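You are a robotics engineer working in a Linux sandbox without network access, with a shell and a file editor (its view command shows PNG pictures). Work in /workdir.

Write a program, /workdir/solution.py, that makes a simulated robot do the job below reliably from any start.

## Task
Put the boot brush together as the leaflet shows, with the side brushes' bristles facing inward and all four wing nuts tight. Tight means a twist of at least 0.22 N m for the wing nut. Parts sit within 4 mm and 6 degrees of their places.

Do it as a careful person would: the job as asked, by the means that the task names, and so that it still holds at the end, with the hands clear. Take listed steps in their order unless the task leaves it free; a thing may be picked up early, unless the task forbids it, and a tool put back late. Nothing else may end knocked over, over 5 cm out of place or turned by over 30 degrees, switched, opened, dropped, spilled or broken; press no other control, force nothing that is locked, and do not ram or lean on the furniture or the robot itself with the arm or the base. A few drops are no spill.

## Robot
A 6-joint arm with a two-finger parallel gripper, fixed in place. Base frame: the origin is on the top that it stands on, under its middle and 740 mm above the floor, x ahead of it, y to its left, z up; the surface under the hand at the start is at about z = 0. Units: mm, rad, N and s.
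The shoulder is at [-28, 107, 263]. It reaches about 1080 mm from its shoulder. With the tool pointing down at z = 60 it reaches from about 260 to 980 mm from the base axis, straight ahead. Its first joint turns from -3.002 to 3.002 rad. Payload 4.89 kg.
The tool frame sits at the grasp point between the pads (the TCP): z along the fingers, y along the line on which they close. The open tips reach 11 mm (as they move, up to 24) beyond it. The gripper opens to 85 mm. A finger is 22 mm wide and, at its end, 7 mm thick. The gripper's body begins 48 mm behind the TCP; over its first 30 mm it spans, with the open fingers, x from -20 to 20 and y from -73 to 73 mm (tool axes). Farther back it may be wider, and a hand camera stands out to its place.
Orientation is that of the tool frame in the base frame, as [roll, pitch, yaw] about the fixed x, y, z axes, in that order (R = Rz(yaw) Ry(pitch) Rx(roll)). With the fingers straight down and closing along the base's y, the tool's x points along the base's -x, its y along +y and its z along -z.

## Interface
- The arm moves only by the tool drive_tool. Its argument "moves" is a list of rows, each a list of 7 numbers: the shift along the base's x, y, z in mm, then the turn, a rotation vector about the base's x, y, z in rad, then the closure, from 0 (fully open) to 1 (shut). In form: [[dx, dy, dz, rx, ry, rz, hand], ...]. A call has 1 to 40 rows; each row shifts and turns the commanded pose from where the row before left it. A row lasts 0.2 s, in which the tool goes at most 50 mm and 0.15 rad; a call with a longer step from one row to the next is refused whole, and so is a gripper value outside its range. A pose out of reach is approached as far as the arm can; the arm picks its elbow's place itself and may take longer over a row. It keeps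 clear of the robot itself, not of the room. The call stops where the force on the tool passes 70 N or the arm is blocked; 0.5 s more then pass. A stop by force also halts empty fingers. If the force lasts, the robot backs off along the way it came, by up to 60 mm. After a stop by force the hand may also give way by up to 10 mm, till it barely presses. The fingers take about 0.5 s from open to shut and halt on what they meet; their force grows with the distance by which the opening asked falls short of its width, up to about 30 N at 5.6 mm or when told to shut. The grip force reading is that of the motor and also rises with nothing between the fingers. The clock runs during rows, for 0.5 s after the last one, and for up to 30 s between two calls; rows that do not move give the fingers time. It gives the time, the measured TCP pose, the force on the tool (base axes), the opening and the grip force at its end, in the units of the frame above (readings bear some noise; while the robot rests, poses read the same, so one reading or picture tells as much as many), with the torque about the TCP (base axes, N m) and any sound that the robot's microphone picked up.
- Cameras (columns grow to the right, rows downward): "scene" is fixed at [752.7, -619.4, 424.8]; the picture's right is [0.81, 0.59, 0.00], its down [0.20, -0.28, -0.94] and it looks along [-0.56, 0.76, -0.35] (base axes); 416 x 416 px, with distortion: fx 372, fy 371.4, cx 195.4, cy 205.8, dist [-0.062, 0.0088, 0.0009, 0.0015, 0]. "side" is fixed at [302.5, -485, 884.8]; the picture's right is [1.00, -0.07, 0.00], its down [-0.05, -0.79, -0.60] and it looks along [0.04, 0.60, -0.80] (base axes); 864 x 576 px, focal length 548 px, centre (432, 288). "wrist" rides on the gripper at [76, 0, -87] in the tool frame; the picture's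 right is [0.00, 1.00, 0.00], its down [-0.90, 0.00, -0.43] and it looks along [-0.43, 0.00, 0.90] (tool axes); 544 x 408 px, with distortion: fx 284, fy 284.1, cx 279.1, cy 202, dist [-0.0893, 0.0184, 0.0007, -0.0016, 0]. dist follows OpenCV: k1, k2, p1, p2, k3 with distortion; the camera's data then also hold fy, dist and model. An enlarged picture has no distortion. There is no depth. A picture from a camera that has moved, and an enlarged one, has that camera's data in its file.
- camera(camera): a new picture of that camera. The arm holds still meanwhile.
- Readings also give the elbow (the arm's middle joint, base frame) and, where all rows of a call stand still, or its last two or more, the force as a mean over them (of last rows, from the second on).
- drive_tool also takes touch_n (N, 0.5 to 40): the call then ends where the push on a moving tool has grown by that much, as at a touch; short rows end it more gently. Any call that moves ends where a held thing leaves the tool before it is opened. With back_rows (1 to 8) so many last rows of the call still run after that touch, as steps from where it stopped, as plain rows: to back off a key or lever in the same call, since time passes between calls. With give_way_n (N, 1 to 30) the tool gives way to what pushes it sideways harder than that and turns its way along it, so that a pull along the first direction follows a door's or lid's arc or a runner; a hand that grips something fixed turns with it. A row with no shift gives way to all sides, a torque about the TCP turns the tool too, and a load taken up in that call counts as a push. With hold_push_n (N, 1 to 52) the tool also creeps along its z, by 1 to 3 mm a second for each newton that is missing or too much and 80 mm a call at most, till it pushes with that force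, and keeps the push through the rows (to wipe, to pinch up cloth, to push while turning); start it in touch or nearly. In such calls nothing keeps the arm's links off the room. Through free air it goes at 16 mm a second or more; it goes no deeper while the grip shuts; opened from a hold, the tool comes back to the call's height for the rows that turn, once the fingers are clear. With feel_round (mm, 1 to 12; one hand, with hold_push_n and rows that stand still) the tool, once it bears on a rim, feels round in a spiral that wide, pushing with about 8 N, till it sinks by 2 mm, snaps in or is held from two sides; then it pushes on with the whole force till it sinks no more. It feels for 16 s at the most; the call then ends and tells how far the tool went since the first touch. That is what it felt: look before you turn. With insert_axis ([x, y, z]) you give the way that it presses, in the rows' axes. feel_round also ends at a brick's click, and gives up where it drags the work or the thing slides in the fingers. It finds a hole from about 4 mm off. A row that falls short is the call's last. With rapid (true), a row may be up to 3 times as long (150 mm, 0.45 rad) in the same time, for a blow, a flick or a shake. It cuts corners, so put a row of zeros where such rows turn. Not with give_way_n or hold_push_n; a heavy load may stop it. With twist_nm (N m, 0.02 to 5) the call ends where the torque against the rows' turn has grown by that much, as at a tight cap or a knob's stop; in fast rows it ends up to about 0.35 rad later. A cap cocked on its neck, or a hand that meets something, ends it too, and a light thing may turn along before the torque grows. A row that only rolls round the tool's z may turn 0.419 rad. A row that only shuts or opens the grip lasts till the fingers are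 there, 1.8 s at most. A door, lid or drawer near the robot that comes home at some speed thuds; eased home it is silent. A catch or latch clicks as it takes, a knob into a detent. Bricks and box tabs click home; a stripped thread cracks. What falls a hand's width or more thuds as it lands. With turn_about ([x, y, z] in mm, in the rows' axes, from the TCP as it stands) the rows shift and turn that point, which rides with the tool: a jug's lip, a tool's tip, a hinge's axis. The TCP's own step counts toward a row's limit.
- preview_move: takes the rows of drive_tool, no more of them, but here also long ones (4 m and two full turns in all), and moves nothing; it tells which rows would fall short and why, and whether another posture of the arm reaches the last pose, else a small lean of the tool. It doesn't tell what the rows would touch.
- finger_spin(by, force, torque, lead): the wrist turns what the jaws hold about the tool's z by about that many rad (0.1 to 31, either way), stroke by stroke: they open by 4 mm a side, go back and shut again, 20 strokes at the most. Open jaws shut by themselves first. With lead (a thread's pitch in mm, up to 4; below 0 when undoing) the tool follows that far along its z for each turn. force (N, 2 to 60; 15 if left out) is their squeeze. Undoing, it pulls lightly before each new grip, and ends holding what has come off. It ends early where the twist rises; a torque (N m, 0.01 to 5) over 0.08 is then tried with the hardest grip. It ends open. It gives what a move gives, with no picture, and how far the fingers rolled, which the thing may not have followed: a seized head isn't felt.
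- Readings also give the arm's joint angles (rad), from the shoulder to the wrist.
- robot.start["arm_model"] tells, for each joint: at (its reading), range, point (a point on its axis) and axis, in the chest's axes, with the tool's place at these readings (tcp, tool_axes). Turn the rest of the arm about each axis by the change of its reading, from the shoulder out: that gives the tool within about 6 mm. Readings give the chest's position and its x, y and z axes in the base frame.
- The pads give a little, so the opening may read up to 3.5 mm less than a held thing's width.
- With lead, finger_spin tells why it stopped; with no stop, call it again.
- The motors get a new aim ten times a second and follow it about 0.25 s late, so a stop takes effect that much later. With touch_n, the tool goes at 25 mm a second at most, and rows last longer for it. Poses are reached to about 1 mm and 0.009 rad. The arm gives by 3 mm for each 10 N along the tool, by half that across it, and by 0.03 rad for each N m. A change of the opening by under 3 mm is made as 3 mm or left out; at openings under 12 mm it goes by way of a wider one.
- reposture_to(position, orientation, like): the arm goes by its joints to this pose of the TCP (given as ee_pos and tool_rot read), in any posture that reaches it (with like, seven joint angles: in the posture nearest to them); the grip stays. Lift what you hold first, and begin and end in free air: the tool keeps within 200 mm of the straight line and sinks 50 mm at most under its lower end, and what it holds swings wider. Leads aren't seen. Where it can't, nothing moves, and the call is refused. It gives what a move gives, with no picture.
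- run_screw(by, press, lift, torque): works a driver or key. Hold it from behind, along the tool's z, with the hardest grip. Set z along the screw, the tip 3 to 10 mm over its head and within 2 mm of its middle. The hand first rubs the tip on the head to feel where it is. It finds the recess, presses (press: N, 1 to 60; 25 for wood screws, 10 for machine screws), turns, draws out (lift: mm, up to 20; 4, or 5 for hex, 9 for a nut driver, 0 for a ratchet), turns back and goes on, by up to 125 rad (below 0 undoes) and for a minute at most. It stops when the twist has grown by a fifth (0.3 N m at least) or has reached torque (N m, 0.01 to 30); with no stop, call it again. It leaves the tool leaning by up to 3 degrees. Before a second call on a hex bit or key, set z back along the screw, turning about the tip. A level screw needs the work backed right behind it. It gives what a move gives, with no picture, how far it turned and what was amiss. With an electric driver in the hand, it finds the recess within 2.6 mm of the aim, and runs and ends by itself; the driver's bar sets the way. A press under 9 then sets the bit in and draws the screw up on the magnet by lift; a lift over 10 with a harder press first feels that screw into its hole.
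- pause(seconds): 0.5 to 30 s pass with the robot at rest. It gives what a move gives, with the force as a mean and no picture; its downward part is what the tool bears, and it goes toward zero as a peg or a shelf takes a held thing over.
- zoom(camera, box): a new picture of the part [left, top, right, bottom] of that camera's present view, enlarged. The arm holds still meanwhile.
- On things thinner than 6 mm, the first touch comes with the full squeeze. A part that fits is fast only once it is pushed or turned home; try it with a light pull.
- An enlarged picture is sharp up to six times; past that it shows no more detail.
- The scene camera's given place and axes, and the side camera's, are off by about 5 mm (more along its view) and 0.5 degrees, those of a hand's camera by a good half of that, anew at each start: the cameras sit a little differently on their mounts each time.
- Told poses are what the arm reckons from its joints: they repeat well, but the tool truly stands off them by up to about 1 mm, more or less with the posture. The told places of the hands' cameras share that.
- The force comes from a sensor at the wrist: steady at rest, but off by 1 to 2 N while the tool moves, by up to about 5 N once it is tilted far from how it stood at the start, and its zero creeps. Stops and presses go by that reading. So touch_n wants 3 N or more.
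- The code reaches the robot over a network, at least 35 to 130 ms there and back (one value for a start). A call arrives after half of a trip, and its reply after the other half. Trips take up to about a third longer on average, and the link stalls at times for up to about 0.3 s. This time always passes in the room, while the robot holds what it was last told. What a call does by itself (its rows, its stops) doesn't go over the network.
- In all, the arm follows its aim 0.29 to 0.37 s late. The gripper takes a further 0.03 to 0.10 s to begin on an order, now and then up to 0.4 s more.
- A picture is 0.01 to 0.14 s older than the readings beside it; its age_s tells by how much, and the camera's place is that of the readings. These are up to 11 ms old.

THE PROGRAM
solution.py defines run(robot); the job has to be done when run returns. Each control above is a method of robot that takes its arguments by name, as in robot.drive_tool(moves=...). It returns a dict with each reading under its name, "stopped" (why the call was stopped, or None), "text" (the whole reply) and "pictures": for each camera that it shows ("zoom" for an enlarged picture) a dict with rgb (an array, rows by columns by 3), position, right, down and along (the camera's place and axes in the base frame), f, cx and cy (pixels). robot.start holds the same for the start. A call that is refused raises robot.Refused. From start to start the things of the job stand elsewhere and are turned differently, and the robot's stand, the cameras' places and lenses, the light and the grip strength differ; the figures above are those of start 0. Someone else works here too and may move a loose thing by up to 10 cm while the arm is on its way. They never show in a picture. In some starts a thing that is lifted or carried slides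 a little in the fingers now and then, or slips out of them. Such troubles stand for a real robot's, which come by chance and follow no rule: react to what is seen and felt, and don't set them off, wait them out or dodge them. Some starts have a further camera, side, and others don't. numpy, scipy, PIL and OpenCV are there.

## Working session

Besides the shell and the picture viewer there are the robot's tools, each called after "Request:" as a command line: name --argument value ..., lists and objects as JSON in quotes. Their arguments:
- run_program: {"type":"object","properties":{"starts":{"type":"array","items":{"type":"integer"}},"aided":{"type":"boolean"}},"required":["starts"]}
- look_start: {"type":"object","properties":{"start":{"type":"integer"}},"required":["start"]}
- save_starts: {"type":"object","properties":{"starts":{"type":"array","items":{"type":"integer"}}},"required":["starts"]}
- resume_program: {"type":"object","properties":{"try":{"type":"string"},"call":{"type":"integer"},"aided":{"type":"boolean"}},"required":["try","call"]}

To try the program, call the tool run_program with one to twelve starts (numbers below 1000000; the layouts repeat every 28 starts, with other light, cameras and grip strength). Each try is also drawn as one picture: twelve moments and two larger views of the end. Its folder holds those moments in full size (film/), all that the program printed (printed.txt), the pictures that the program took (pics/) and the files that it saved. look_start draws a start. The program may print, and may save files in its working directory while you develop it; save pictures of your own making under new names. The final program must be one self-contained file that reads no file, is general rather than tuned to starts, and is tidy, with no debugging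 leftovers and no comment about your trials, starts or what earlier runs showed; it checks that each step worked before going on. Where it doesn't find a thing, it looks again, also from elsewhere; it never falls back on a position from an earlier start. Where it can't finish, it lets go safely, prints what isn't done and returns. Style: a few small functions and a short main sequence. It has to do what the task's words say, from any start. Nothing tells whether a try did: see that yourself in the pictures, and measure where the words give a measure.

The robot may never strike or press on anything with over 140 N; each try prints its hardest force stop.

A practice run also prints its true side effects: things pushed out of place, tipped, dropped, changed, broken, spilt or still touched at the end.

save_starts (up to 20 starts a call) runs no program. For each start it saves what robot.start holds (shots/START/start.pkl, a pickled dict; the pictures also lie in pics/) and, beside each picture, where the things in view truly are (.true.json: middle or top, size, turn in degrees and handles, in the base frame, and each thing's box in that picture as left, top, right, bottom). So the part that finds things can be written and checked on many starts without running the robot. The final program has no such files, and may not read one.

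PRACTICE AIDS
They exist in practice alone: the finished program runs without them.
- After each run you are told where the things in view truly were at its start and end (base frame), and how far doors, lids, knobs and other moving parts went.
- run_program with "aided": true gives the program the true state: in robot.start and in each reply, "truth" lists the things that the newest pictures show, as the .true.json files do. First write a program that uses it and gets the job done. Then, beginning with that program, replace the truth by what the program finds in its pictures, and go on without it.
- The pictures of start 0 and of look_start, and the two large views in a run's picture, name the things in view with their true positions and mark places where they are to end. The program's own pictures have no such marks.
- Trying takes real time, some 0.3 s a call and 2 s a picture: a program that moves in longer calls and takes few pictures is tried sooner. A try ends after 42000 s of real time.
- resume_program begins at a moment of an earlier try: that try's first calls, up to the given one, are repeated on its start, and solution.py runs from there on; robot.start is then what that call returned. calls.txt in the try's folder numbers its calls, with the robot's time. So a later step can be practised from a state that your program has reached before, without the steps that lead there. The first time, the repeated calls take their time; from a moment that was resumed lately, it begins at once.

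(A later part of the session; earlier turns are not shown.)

View /workdir/dev/m.png

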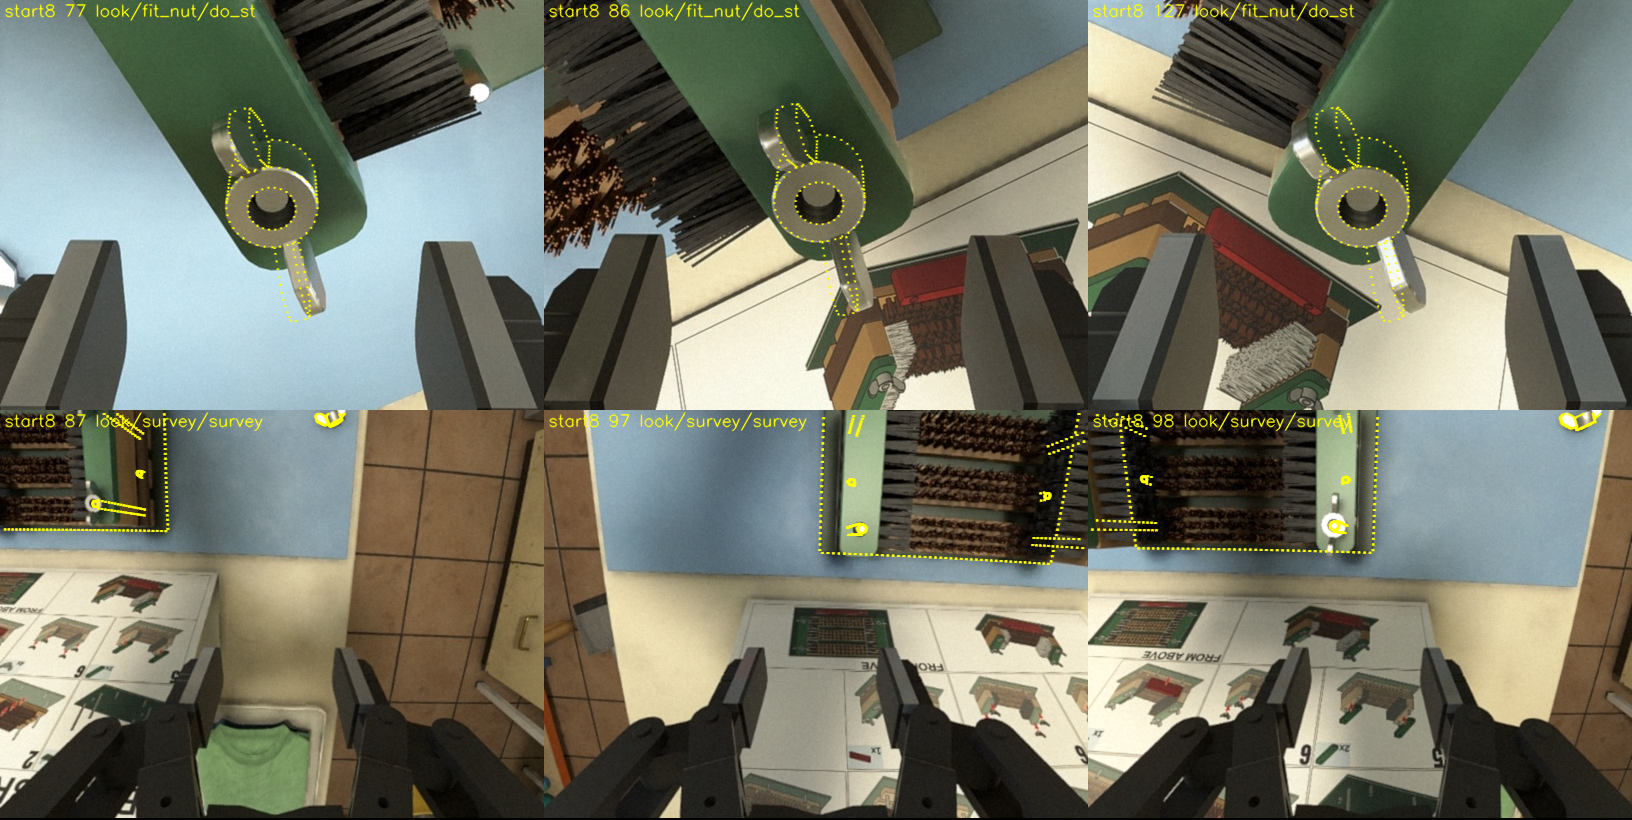

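```bash
cd /workdir; wc -l src/*.py; cat src/s1_geometry.py src/s2_models.py
```

```text
   88 src/s1_geometry.py
  140 src/s2_models.py
  227 src/s3_vision.py
  130 src/s4_arm.py
  225 src/s5_bench.py
  179 src/s6_handling.py
  181 src/s7_fitting.py
   78 src/s8_main.py
 1248 total
"""Assembles the boot brush.

The hand camera finds every part by matching a model of its edges. Poses are 4 x 4 matrices in the base
frame; lengths are in mm, angles in rad. The plate's frame has x along its long side, y away from the
scraper pins and z = 0 at its underside.
"""
from functools import cache
from itertools import islice, product
from types import SimpleNamespace

import cv2
import numpy as np
from numpy import pi
from numpy.linalg import inv, norm
from scipy.spatial.transform import Rotation


# ---------------------------------------------------------------- geometry

def frame(x=0.0, y=0.0, z=0.0, yaw=0.0, pitch=0.0, roll=0.0):
    pose = np.eye(4)
    pose[:3, :3] = Rotation.from_euler("xyz", [roll, pitch, yaw]).as_matrix()
    pose[:3, 3] = x, y, z
    return pose


def nudge(change):
    """The pose for a shift and a rotation vector, or one for each row of them."""
    change = np.array(change, float)
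    pose = np.tile(np.eye(4), (*change.shape[:-1], 1, 1))
    pose[..., :3, 3], pose[..., :3, :3] = change[..., :3], Rotation.from_rotvec(change[..., 3:]).as_matrix()
    return pose


def apply(pose, points):
    return np.asarray(points, float) @ pose[:3, :3].T + pose[:3, 3]


def unit(vectors):
    return vectors / np.maximum(norm(vectors, axis=-1, keepdims=True), 1e-9)


def step_between(start, end):
    """Shift and rotation vector, in base axes, that lead from one pose to another."""
    turn = Rotation.from_matrix(end[:3, :3] @ start[:3, :3].T).as_rotvec()
    return np.r_[end[:3, 3] - start[:3, 3], turn]


def stepped(pose, step):
    moved = nudge(step) @ pose
    moved[:3, 3] = pose[:3, 3] + step[:3]
    return moved


def raised(pose, by):
    return frame(z=by) @ pose


def distance(first, second):
    return norm(first[:3, 3] - second[:3, 3])


def tilt(pose):
    return np.arccos(np.clip(pose[2, 2], -1, 1))


def box(x, y, z):
    """A box between these bounds, as the matrix that maps the cube from -1 to 1 onto it."""
    bounds = np.array([x, y, z], float)
    return frame(*bounds.mean(1)) @ np.diag([*np.ptp(bounds, axis=1) / 2, 1])


def corners(boxes):
    return (boxes @ np.array(list(product((-1, 1), (-1, 1), (-1, 1), (1,)))).T)[:, :3].swapaxes(1, 2).reshape(-1, 3)


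def faces(block):
    planes = np.c_[np.vstack([np.eye(3), -np.eye(3)]), -np.ones(6)] @ inv(block)
    return planes / norm(planes[:, :3], axis=1, keepdims=True)


def clearance(first, second):
    """For each of the first boxes, its least gap to the second ones along a separating axis."""
    a, b = np.broadcast_arrays(first[:, None, :3].swapaxes(2, 3), second[None, :, :3].swapaxes(2, 3))
    crossed = np.cross(unit(a[:, :, :3, None]), unit(b[:, :, None, :3])).reshape(*a.shape[:2], 9, 3)
    axes = unit(np.concatenate([a[:, :, :3], b[:, :, :3], crossed + 1e-6], 2))
    spans = np.abs(axes @ np.concatenate([a[:, :, :3], b[:, :, :3], b[:, :, 3:] - a[:, :, 3:]], 2).swapaxes(2, 3))
    return (spans[..., 6] - spans[..., :6].sum(-1)).max(2).min(1)
from s1_geometry import *
# ---------------------------------------------------------------- models of the parts and the hand

BOARD_TOP = 9.0
PLATE_TOP = 8.0
STUD_TOP = 117.0
STUDS = list(product((-105, 105), (-33, 63)))
PINS = [(x, y, STUD_TOP) for x, y in STUDS] + [(-105, 15, 19), (105, 15, 19), (-60, -72.5, 33), (60, -72.5, 33)]
DOWN = frame(pitch=pi)


def circle(radius, x=0.0, y=0.0, sides=24):
    angles = np.arange(sides) * 2 * pi / sides
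    return np.c_[x + radius * np.cos(angles), y + radius * np.sin(angles)]


def rectangle(length, width):
    return np.array([[1, 1], [-1, 1], [-1, -1], [1, -1]]) * [length / 2, width / 2]


class Shape:
    """A rigid thing: sampled edges to match, convex solids that hide edges, boxes to keep clear of, ways to rest.

    A row of `edges` holds a point, the tangent, the normals of the two faces, whether the edge shows
    only as an outline, and its weight.
    """

    def __init__(self, name, boxes, **facts):
        self.name, self.boxes = name, np.array(boxes)
        self.edges, self.hull, self.solids, self.rests = np.zeros((0, 14)), np.zeros((0, 3)), [], []
        vars(self).update(facts)

    def add_prism(self, polygon, low, high, weights, pose=np.eye(4), spacing=4.0, solid=True):
        """The weights are those of the top rim, the bottom rim and the upright outlines."""
        following = np.roll(polygon, -1, 0)
        normals = np.c_[unit(following - polygon)[:, ::-1] * [1, -1], np.zeros(len(polygon))] * solid
        up, rows = np.array([0, 0, 1]), []
        for a, b, normal, previous in zip(polygon, following, normals, np.roll(normals, 1, 0)):
            lines = [((*a, high), (*b, high), up, normal, 0), ((*a, low), (*b, low), -up, normal, 0),
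                     ((*a, low), (*a, high), previous, normal, 1)]
            for (start, end, first, second, outline), weight in zip(lines, weights):
                start, end = apply(pose, [start, end])
                count = max(1, round(norm(end - start) / spacing)) if weight else 0
                rows += [[*start + (end - start) * (k + 0.5) / count, *unit(end - start),
                          *pose[:3, :3] @ first, *pose[:3, :3] @ second, outline, weight] for k in range(count)]
        self.edges = np.vstack([self.edges, *rows])
        self.hull = np.vstack([self.hull, apply(pose, [(*point, z) for point in polygon for z in (low, high)])])
        if solid:
            sides = np.c_[normals, -(normals[:, :2] * polygon).sum(1)]
            self.solids.append(np.vstack([sides, [0, 0, 1, -high], [0, 0, -1, low]]) @ inv(pose))
        return self

    def grounded(self, pose):
        """The pose shifted so that the thing stands on z = 0, centred on the origin."""
        points = apply(pose, self.hull)
        return frame(*-(points.min(0) + points.max(0))[:2] / 2, -points[:, 2].min()) @ pose

    def resting(self, turn, tips, width=None, tip_over=0.0):
        """A way to lie on a flat top, to be gripped along the top's y.

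        `tips` are heights for the fingertips, `width` is the thing's width between them, and `tip_over`
        is a roll about the top's x after which the thing falls on toward upright.
        """
        pose = self.grounded(turn)
        return SimpleNamespace(pose=pose, tips=tips, width=width or np.ptp(apply(pose, self.hull)[:, 1]), tip_over=tip_over)


def make_bar(name, count, size, hole, rests, bristles=(), twin=np.eye(4)):
    """A bar along x with two upright holes; its frame lies on its underside, midway between them.

    `twin` turns a brush so that its body stays where it is and its bristles point the other way.
    """
    length, width, height = size
    body = box((-length / 2, length / 2), (-width / 2, width / 2), (0, height))
    bar = Shape(name, [body, *bristles], count=count, height=height, hole=hole, twin=twin)
    bar.add_prism(rectangle(length - 0.3, width - 0.3), 0.3, height - 0.2, (1, 0.3, 0.5))
    for x in (-hole, hole):
        bar.add_prism(circle(4.9, x, sides=16), 0, height, (1.5, 1.5, 0), solid=False)
    bar.solids += [faces(block) for block in bristles]
    bar.hull = corners(bar.boxes)
    bar.rests = [bar.resting(frame(roll=roll), *facts) for roll, *facts in rests]
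    return bar


def make_nut():
    """The wings spread along x; the frame lies on the underside of the hub."""
    nut = Shape("wing nut", [box((-8.3, 8.3), (-8.3, 8.3), (0, 12.5)), box((-20.3, 20.3), (-1.8, 1.8), (4.5, 20.5))],
                count=4, height=12.5, hole=0, twin=np.eye(4))
    nut.add_prism(circle(8.3, sides=36), 0.3, 12.2, (1, 1, 1), spacing=1.5)
    nut.add_prism(circle(4.4), 0, 12.5, (1, 1, 0), solid=False)
    wing = np.array([(8.3, 3), (13.7, 4.5), (20.3, 13), (20, 19.5), (17.65, 20.5), (13.7, 20.2), (8.3, 12.85)])
    for yaw in (0, pi):
        nut.add_prism(wing, -1.75, 1.75, (1, 1, 1), frame(yaw=yaw, roll=pi / 2), spacing=1.5)
    lying = [frame(roll=pi / 2) @ frame(yaw=spin) for spin in (-0.33, 0.33)]
    nut.rests = [nut.resting(np.eye(4), (3.5,)), *(nut.resting(turn, (1.5,)) for turn in (*lying, frame(roll=2.255)))]
    return nut


def make_plate():
    posts = [box((x - 4, x + 4), (y - 4, y + 4), (0, top)) for x, y, top in PINS]
    plate = Shape("plate", [box((-135, 135), (-87, 87), (0, PLATE_TOP)), *posts])
    plate.add_prism(rectangle(270, 174), 0, 6.3, (1, 0, 0), spacing=6)
    for x, y, top in PINS:
        plate.add_prism(circle(3, x, y, 20), top - 1, top, (1, 0, 0))
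        plate.add_prism(circle(3.9, x, y, 48), 6.6, top - 2, (0, 0, 1), spacing=6)
    return plate


def make_leaflet():
    panel = frame(y=-96, roll=-pi / 6) @ box((-210, 210), (0, 150), (0, 306))
    return Shape("leaflet", [panel]).add_prism(np.array([(-96, 0), (96, 0), (57, 265)]), -210, 210, (1, 1, 1),
                                               frame(yaw=pi / 2, roll=pi / 2), spacing=8)


PLATE = make_plate()
LEAFLET = make_leaflet()
SOLE = make_bar("sole brush", 3, (234, 36, 14), 105, [(0, (17, 24), 30), (pi / 2, (22,), None, -0.9), (pi, (26,), None, -0.9)],
                [box((-86, 86), (-15, 15), (14, 38))], frame(z=14, pitch=pi))
RAIL = make_bar("spacer rail", 2, (136, 28, 30), 48, [(0, (16, 24.5)), (pi / 2, (18,), None, -0.95)])
SIDE = make_bar("side brush", 2, (136, 24, 45), 48, [(0, (18, 29)), (pi / 2, (17,), None, -1.0), (-pi / 2, (36,), None, 0.9)],
                [box((-62, 62), (12, 42), (4, 41))], frame(yaw=pi))
TOP = make_bar("top bar", 2, (136, 28, 12), 48, [(0, (2.5,)), (pi / 2, (17,), None, -0.7)])
SCRAPER = make_bar("mud scraper bar", 1, (150, 16, 40), 60, [(0, (18, 26)), (pi / 2, (2.5,), None, -pi / 2)])
NUT = make_nut()
STUD = Shape("stud", []).add_prism(circle(3), -1, 0, (1, 0, 0))
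KINDS = (SOLE, RAIL, SIDE, TOP, SCRAPER, NUT)


def fingertip(gap):
    """How far the fingertips reach beyond the TCP at this opening."""
    return np.sqrt(57.5 ** 2 - (gap / 2 - 5.5) ** 2) - 33.3


def hand_boxes(gap):
    """The hand in the tool frame: the two pads first, then their links, the body and the camera."""
    pad, tip = gap / 2, fingertip(gap)
    finger = [box((-11, 11), (pad, pad + 7), (tip - 38, tip)), box((-8, 8), (pad + 7, pad + 13.5), (tip - 39, tip - 15)),
              box((-18, 18), (pad + 1, pad + 31), (tip - 66, tip - 34)), box((-20, 20), (0, 63 + pad / 4), (-86, -46))]
    fingers = [frame(yaw=yaw) @ block for block in finger for yaw in (0, pi)]
    return np.array([*fingers, box((-38, 38), (-42, 42), (-170, -76)), box((38, 100), (-20, 20), (-125, -78))])
```

```bash
cd /workdir; cat src/s3_vision.py src/s4_arm.py
```

```text
from s2_models import *
# ---------------------------------------------------------------- vision

class View:
    """A picture of the hand camera. `mount` corrects the camera's told pose."""

    def __init__(self, picture, tool, gap, mount):
        self.picture, self.tool = picture, tool
        self.told = np.eye(4)
        self.told[:3] = np.c_[picture["right"], picture["down"], picture["along"], picture["position"]]
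        self.camera = self.told @ mount
        self.image = cv2.GaussianBlur(picture["rgb"].astype(np.float32), (0, 0), 0.7)
        self.hand = [faces(tool @ block) - [0, 0, 0, 2] for block in hand_boxes(gap)[:-1]]

    @property
    def eye(self):
        return self.camera[:3, 3]

    def project(self, points):
        lens, local = self.picture, apply(inv(self.camera), points)
        x, y = (np.clip(local[..., k] / np.maximum(local[..., 2], 1), -1.5, 1.5) for k in (0, 1))
        k1, k2, p1, p2, _ = lens.get("dist", np.zeros(5))
        r2 = x * x + y * y
        gain = 1 + k1 * r2 + k2 * r2 * r2
        x, y = x * gain + 2 * p1 * x * y + p2 * (r2 + 2 * x * x), y * gain + p1 * (r2 + 2 * y * y) + 2 * p2 * x * y
        return np.stack([lens["cx"] + lens["f"] * x, lens["cy"] + lens.get("fy", lens["f"]) * y], -1) - 0.5

    def shows(self, points, solids=()):
        pixels = self.project(points)
        inside = ((pixels > 3) & (pixels < np.array(self.image.shape[1::-1]) - 4)).all(-1)
        inside[inside] = ~hidden(points[inside], self.eye, [*self.hand, *solids])
        return inside

    def sample(self, pixels):
        return cv2.remap(self.image, pixels.astype(np.float32), None, cv2.INTER_LINEAR, borderMode=cv2.BORDER_REPLICATE)


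def hidden(points, eye, solids):
    covered = np.zeros(len(points), bool)
    for planes in solids:
        outside = points @ planes[:, :3].T + planes[:, 3] + 0.3
        rate = (eye - points) @ planes[:, :3].T + 1e-9
        enters, leaves = np.where(rate < 0, -outside / rate, 0), np.where(rate > 0, -outside / rate, 1)
        covered |= np.maximum(enters.max(1), 0) < np.minimum(leaves.min(1), 1)
    return covered


def solids_of(parts):
    return [planes @ inv(part.pose) for part in parts for planes in part.shape.solids]


def facing_edges(shape, eye):
    edges = shape.edges
    first, second = (((eye - edges[:, :3]) * edges[:, k:k + 3]).sum(1) > 0 for k in (6, 9))
    edges = edges[np.where(edges[:, 12] > 0, first != second, first | second)]
    return edges[~hidden(edges[:, :3], eye, shape.solids)]


def match_edges(view, shape, pose, reach, solids):
    """Pairs each visible model edge point with the clearest picture edge within `reach` mm across it."""
    edges = facing_edges(shape, apply(inv(pose), view.eye))
    points = apply(pose, edges[:, :3])
    pixels = view.project(points)
    along = view.project(points + 0.5 * edges[:, 3:6] @ pose[:3, :3].T) - pixels
    scale = view.picture["f"] / norm(points - view.eye, axis=1)
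    keep = view.shows(points, solids) & (norm(along, axis=1) > 0.15 * scale)
    if not keep.any():
        return None
    edges, pixels, along, scale = edges[keep], pixels[keep], unit(along[keep]), scale[keep]
    across = along[:, ::-1] * [1, -1]
    span = max(1.5, reach * np.median(scale))
    offsets = np.arange(-np.ceil(span) - 1, np.ceil(span) + 1.1, 0.5)
    aside = (along * np.clip(scale / 4, 0.7, 2)[:, None])[:, None]
    lanes = [view.sample(pixels[:, None] + offsets[:, None] * across[:, None] + k * aside) for k in (-1, 0, 1)]
    profile = sum(lanes) / 3
    level = profile.mean((1, 2))[:, None] + 25
    slope = norm(profile[:, 3:] - profile[:, :-3], axis=2) / level
    clutter = norm(lanes[2] - lanes[0], axis=2)[:, 3:-2] / level
    before, peak, after, offsets = slope[:, :-2], slope[:, 1:-1], slope[:, 2:], offsets[1:-4] + 0.75
    clear = np.maximum(peak - 0.7 * clutter, 0)
    strength = clear ** 2 / (clear ** 2 + 0.06 ** 2) * (peak >= before) * (peak > after)
    best = np.arange(len(edges)), (strength * peak ** 0.3 * np.exp(-(offsets / span) ** 2)).argmax(1)
    between = np.clip((before - after) / np.minimum(before - 2 * peak + after, -1e-9), -1, 1)[best] / 4
    return SimpleNamespace(view=view, points=edges[:, :3], across=across, scale=scale, weight=edges[:, 13], share=keep.mean(),
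                           target=pixels + (offsets[best[1]] + between)[:, None] * across, strength=strength[best])


def fit(views, shape, guess, spread, reach=4.0, others=(), pivot=None, mount=None):
    """Moves the shape onto the edges in the views; given a mount, corrects that as well.

    `spread` tells how far it may shift along and turn about the axes of the pivot, or else its own.
    Returns the pose, the share of edges that were found, how many whole sights of it the views make, and the mount.
    """
    pivot = guess if pivot is None else pivot
    spread = np.array(spread if mount is None else [*spread, 3, 3, 3, 0.006, 0.006, 0.006], float)
    change, solids = np.zeros(len(spread)), solids_of(others)

    def posed(change):
        for view in views if mount is not None else ():
            view.camera = view.told @ mount @ nudge(change[6:])
        return pivot @ nudge(change[:6]) @ inv(pivot) @ guess

    def misfit(change):
        pose = posed(change)
        return np.concatenate([((m.view.project(apply(pose, m.points)) - m.target) * m.across).sum(1) / m.scale
                               for m in matches])

    for reach in np.geomspace(reach, 0.5, 4 + int(2 * np.log(reach))):
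        matches = [m for view in views if (m := match_edges(view, shape, posed(change), reach, solids))]
        if sum(len(m.points) for m in matches) < 12:
            return SimpleNamespace(pose=guess, quality=0.0, sightings=0.0, mount=mount)
        weight, strength, scale = (np.concatenate([vars(m)[key] for m in matches]) for key in ("weight", "strength", "scale"))
        noise, error = np.hypot(0.12, 0.4 / scale), misfit(change)
        slopes = np.stack([(misfit(change + probe) - error) / 1e-4 for probe in np.eye(len(spread)) * 1e-4], 1)
        step = np.zeros(len(spread))
        for _ in range(6):
            trust = weight * strength / (1 + ((error + slopes @ step) / np.maximum(reach / 2, 2 * noise)) ** 2) ** 2
            pull = slopes.T * trust / (4 * noise) ** 2
            step = np.linalg.solve(pull @ slopes + np.diag(spread ** -2), -pull @ error - change / spread ** 2)
        change = change + step
    quality = np.average(strength * np.exp(-((error + slopes @ step) / (3 * noise)) ** 2), weights=weight)
    return SimpleNamespace(pose=posed(change), quality=quality, sightings=sum(m.share for m in matches),
                           mount=None if mount is None else mount @ nudge(change[6:]))


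class EdgeMap:
    """What several views show of an area, seen from straight above at a range of heights."""

    def __init__(self, views, area, size, cell=2.0):
        self.views, self.area, self.cell, self.layer = views, area, cell, cache(self.directions)
        self.x, self.y = np.meshgrid(*(np.arange(-length / 2, length / 2, cell) for length in size))

    def directions(self, height):
        """Edge directions at this height, as doubled angles in complex numbers."""
        grid = apply(self.area, np.dstack([self.x, self.y, 0 * self.x + height]))
        total, weights = np.zeros(self.x.shape, np.complex64), np.zeros(self.x.shape, np.float32)
        for view in self.views:
            coarse = grid[::4, ::4]
            shown = view.shows(coarse.reshape(-1, 3)).reshape(coarse.shape[:2]).astype(np.uint8)
            left, top, width, depth = 4 * np.array(cv2.boundingRect(shown))
            window = np.s_[top:top + depth, left:left + width]
            if min(width, depth) > 8:
                steep = (cv2.erode(shown, None) * unit(view.eye - coarse)[..., 2] ** 6).astype(np.float32)
                weight = cv2.resize(steep, self.x.shape[::-1])[window]
                down, right = np.gradient(np.log(view.sample(view.project(grid[window])) + 25), axis=(0, 1))
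                doubled = ((right + 1j * down) ** 2).sum(2)
                total[window] += weight * doubled / (abs(doubled) + 0.05 ** 2)
                weights[window] += weight
        return total / (weights + 0.03)

    def candidates(self, shape, rest):
        """Poses, best first, at which both halves of the shape's upper outline find edges."""
        edges = facing_edges(shape, apply(inv(rest), [0, 0, 1e5]))
        points, tangents = apply(rest, edges[:, :3]), edges[:, 3:6] @ rest[:3, :3].T
        level = 3 * np.bincount((points[:, 2] / 3 + 0.5).astype(int)).argmax()
        keep = (abs(points[:, 2] - level) < 10) & (abs(tangents[:, 2]) < 0.8)
        spots, normals = ((v[:, 0] + 1j * v[:, 1])[keep] for v in (points / self.cell, 1j * unit(tangents[:, :2])))
        upper = spots.imag > spots.imag.mean()
        layers = np.array([self.layer(level + rise) for rise in (-9, -6, -3, 0, 3)])
        field, half = np.take_along_axis(layers, abs(layers).argmax(0)[None], 0)[0], int(abs(spots).max()) + 2
        field = np.pad(np.dstack([field.real, field.imag]).astype(np.float32), ((half, half), (half, half), (0, 0)))
        field = cv2.GaussianBlur(field, (0, 0), 0.6)

        def score(yaw, chosen):
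            turned, template = spots[chosen] * np.exp(1j * yaw) + half * (1 + 1j), np.zeros((2 * half + 1,) * 2, complex)
            np.add.at(template, (turned.imag.round().astype(int), turned.real.round().astype(int)),
                      (normals[chosen] * np.exp(1j * yaw)) ** 2 / len(turned))
            return cv2.matchTemplate(field, np.dstack([template.real, template.imag]).astype(np.float32), cv2.TM_CCORR)

        yaws = np.arange(0, 2 * pi if tilt(rest) else pi, min(0.15, 1.6 / half))
        scores = np.array([np.minimum(score(yaw, upper), score(yaw, ~upper)) for yaw in yaws])
        best, which = scores.max(0), scores.argmax(0)
        peaks = map(tuple, np.argwhere((best == cv2.dilate(best, np.ones((9, 9)))) & (best > 0.2)))
        return [self.area @ frame(self.x[at], self.y[at], 0, yaws[which[at]]) @ rest
                for at in sorted(peaks, key=lambda at: -best[at])]


class EdgeVolume:
    """An edge map's layers as one block, emptied inside the known boxes, to find things at any height and slope."""

    def __init__(self, edge_map, known):
        self.area, self.random = edge_map.area, np.random.default_rng(0)
        self.cell = np.array([edge_map.cell, edge_map.cell, 3])
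        self.origin = [edge_map.x[0, 0], edge_map.y[0, 0], 0] - self.cell
        self.field = np.zeros((*np.add(edge_map.x.T.shape, 2), 59), np.complex64)
        for level in range(1, 58):
            layer = self.field[..., level]
            layer[1:-1, 1:-1] = edge_map.directions(3 * level - 3).T
            cells = np.argwhere(abs(layer) > 0.15)
            points = apply(self.area, self.origin + np.insert(cells, 2, level, 1) * self.cell)
            for planes in map(faces, known):
                layer[tuple(cells[(points @ planes[:, :3].T + planes[:, 3] < 2).all(1)].T)] = 0
        self.clear = np.argwhere(abs(self.field) > 0.5)

    def score(self, poses, points, tangents):
        turns = poses[..., :3, :3].swapaxes(-1, -2)
        cells = ((points @ turns + poses[..., None, :3, 3] - self.origin) / self.cell + 0.5).astype(int)
        values = self.field[tuple(np.moveaxis(cells.clip(0, np.array(self.field.shape) - 1), -1, 0))]
        return -(values * (tangents @ turns @ [1, -1j, 0]) ** 2).real.mean(-1)

    def trials(self, points, tangents, count):
        """Random poses, each of which lays one of the points along a clear edge."""
        cells, which = self.random.choice(self.clear, count), self.random.integers(len(points), size=count)
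        yaws = np.angle(-self.field[tuple(cells.T)]) / 2 - np.angle(tangents[which] @ [1, 1j, 0]) + pi * (np.arange(count) % 2)
        poses = nudge(np.outer(yaws, np.eye(6)[5])) @ nudge(self.random.normal(size=(count, 6)) * [0, 0, 0, 0.3, 0.2, 0.03])
        poses[:, :3, 3] = self.origin + cells * self.cell - (poses[:, :3, :3] @ points[which, :, None])[..., 0]
        return poses

    def candidates(self, shape, rest):
        """Distinct poses, best first: the best of many trials climb in ever smaller steps."""
        edges = facing_edges(shape, apply(inv(rest), [0, 0, 1e5]))
        edges = edges[::len(edges) // 70 + 1]
        rest = frame(*-apply(rest, edges[:, :3]).mean(0)) @ rest
        model = apply(rest, edges[:, :3]), edges[:, 3:6] @ rest[:3, :3].T
        length, width, _ = np.ptp(model[0], axis=0)
        batches = (self.trials(*model, 4000) for _ in range(60))
        poses = np.concatenate([batch[np.argsort(-self.score(batch, *model))[:20]] for batch in batches])
        for scale in np.geomspace(1, 0.2, 12):
            steps = self.random.normal(size=(30, 6)) * (self.random.random((30, 6)) < 0.35)
            steps = nudge([np.zeros(6), *steps * scale * [length / 8, 3, 7, 10 / width, 25 / length, 8 / length]])
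            scores = np.array([self.score(poses @ step, *model) for step in steps]).T
            poses = poses @ steps[scores.argmax(1)]
        best = []
        for pose in poses[np.argsort(-scores.max(1))]:
            if all(distance(pose, other) > length / 4 for other in best):
                best.append(pose)
        return [self.area @ pose @ rest for pose in best]
from s3_vision import *
# ---------------------------------------------------------------- the arm

SHOULDER = np.array([60.0, 0.0, 263.0])
ROBOT_BODY = np.array([box((-120, 152), (-210, 135), (0, 100)), box((-5, 125), (-65, 65), (0, 330))])
NORMAL, FLIPPED = 1, -1


class Setback(Exception):
    """A step did not work; a fresh attempt may."""


def arm_state(tool, posture):
    """The six joint angles for this tool pose, and a frame at the wrist whose x leads to the fourth joint."""
    axis = tool[:3, 2]
    wrist = tool[:3, 3] - 242 * axis - SHOULDER
    swing = np.arctan2(wrist[1], wrist[0]) - np.arcsin(min(1, 134 / norm(wrist[:2])))
    ahead, left, up = frame(yaw=swing)[:3, :3].T
    link = posture * unit(np.cross(left, axis))
    out, rise = (wrist + 100 * link) @ ahead, (wrist + 100 * link) @ up
    span = np.clip(np.hypot(out, rise), 40, 816.9)
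    elbow = np.arccos((span ** 2 - 425 ** 2 - 392 ** 2) / (2 * 425 * 392))
    lift = np.arctan2(out, rise) - np.arccos((425 ** 2 + span ** 2 - 392 ** 2) / (2 * 425 * span))
    bend = (lift + elbow - np.arctan2(link @ up, -link @ ahead) + 1.4) % (2 * pi) - 1.4
    roll = np.arctan2(np.cross(link, tool[:3, 0]) @ axis, link @ tool[:3, 0])
    joint = np.eye(4)
    joint[:3] = np.c_[link, left, np.cross(link, left), wrist + SHOULDER]
    return np.array([swing, lift, elbow, bend, posture * np.arccos(axis @ left), roll]), joint


def in_reach(tool, posture):
    (swing, lift, elbow, bend, wrist, roll), joint = arm_state(tool, posture)
    meets_pole = swing > 0.55 and lift < -0.22
    return (abs(swing) < 2.9 and -1 < lift < 1.9 and 0.3 < elbow < 2.75 and -1.13 < bend < 4.7 and 0.25 < abs(wrist) < 2.9
            and abs(roll) < 3.02 and norm((joint[:3, 3] - SHOULDER)[:2]) > 150 and not meets_pole)


def wrist_boxes(tool, posture):
    return np.array([tool @ box((-42, 42), (-42, 42), (-290, -170)),
                     arm_state(tool, posture)[1] @ box((55, 145), (-180, 50), (-45, 45))])


def straight(start, end, stride=40.0):
    step = step_between(start, end)
    count = int(max(norm(step[:3]) / stride, norm(step[3:]) / 0.13)) + 1
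    return [stepped(start, step * k / count) for k in range(1, count + 1)]


def arc(start, end, posture, inward):
    """A swing about the first joint, drawn inward on its way, that turns the last joint within its range."""
    change = arm_state(end, posture)[0] - arm_state(start, posture)[0]
    spin = change[0] - change[5]
    rest = step_between(start, frame(yaw=-spin) @ end)[3:]
    first, last = (np.array([np.arctan2(y, x), np.hypot(x, y), z]) for x, y, z in (p[:3, 3] - SHOULDER for p in (start, end)))
    length = norm((last - first) * [max(first[1], last[1]), 1, 1]) + pi * abs(inward)
    count, path = int(max(length / 40, (abs(spin) + norm(rest)) / 0.13)) + 1, []
    for share in np.arange(1, count + 1) / count:
        angle, radius, height = first + (last - first) * share - [0, inward * np.sin(pi * share), 0]
        path.append(frame(yaw=spin * share) @ nudge([0, 0, 0, *rest * share]) @ start)
        path[-1][:3, 3] = SHOULDER + [radius * np.cos(angle), radius * np.sin(angle), height]
    return path


class Arm:
    """The robot's controls in terms of poses. `aim` is the commanded pose, `pose` the measured one."""

    def __init__(self, robot):
        self.robot, self.opening = robot, 85.0
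        self.read(robot.start)
        self.aim = self.pose

    def read(self, reply):
        self.pose = frame(*reply["ee_pos"], *reply["tool_rot"][::-1])
        self.posture = NORMAL if reply["joint angles"][5] > 0 else FLIPPED
        self.gap, self.twist, self.stopped = reply["finger_gap"], reply["wrist_torque"][2], reply["stopped"]
        return reply

    def rows(self, path):
        closure = float(np.clip(1 - self.opening / 85, 0, 1))
        return [[*step_between(start, end).tolist(), closure] for start, end in zip([self.aim, *path], path)]

    def can_follow(self, path):
        path = path[::-(len(path) // 40 + 1)][::-1]
        return "every row is in reach" in self.robot.preview_move(moves=self.rows(path))["text"]

    def follow(self, path, **stops):
        """Drives along the path; tells whether it came to the end."""
        for begin in range(0, len(path), 40):
            piece = path[begin:begin + 40]
            reply = self.read(self.robot.drive_tool(moves=self.rows(piece), **stops))
            self.aim = piece[-1]
            if self.stopped or "out of reach" in reply["text"]:
                self.aim = self.pose
                return False
        return True

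    def run(self, path, **stops):
        if not self.follow(path, **stops):
            raise Setback(f"a move ended early ({self.stopped or 'out of reach'})")

    def move(self, goal, **stops):
        self.run(straight(self.aim, goal), **stops)

    def feel(self, goal, force):
        """Moves slowly toward the goal; tells whether it met something on the way."""
        return not self.follow(straight(self.aim, goal, 4.0), touch_n=force)

    def settle(self, goal, lever=20.0, within=0.4):
        """Corrects the aim until the measured pose is true to the goal at `lever` mm from the TCP."""
        self.move(goal)
        for _ in range(6):
            error = step_between(self.pose, goal)
            if norm(error[:2]) + lever * max(0, abs(error[5]) - 0.003) < within and abs(error[2]) < 1:
                return
            self.move(stepped(self.aim, 0.7 * error))

    def grip(self, opening):
        self.opening = opening
        self.follow([self.aim])
        return self.gap

    def roll(self, angle, sink=0.0, stride=0.4, **stops):
        """Turns the tool about its own z, clockwise from above, while it sinks; tells whether it came to the end."""
        count = int(abs(angle) / stride) + 1
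        return self.follow([self.aim @ frame(z=sink * k / count, yaw=angle * k / count) for k in range(1, count + 1)], **stops)

    def flip(self):
        angles = np.insert(arm_state(self.aim, -self.posture)[0], 2, 0)
        self.read(self.robot.reposture_to(position=self.aim[:3, 3].tolist(), like=angles.tolist(),
                                          orientation=Rotation.from_matrix(self.aim[:3, :3]).as_euler("xyz").tolist()))
```

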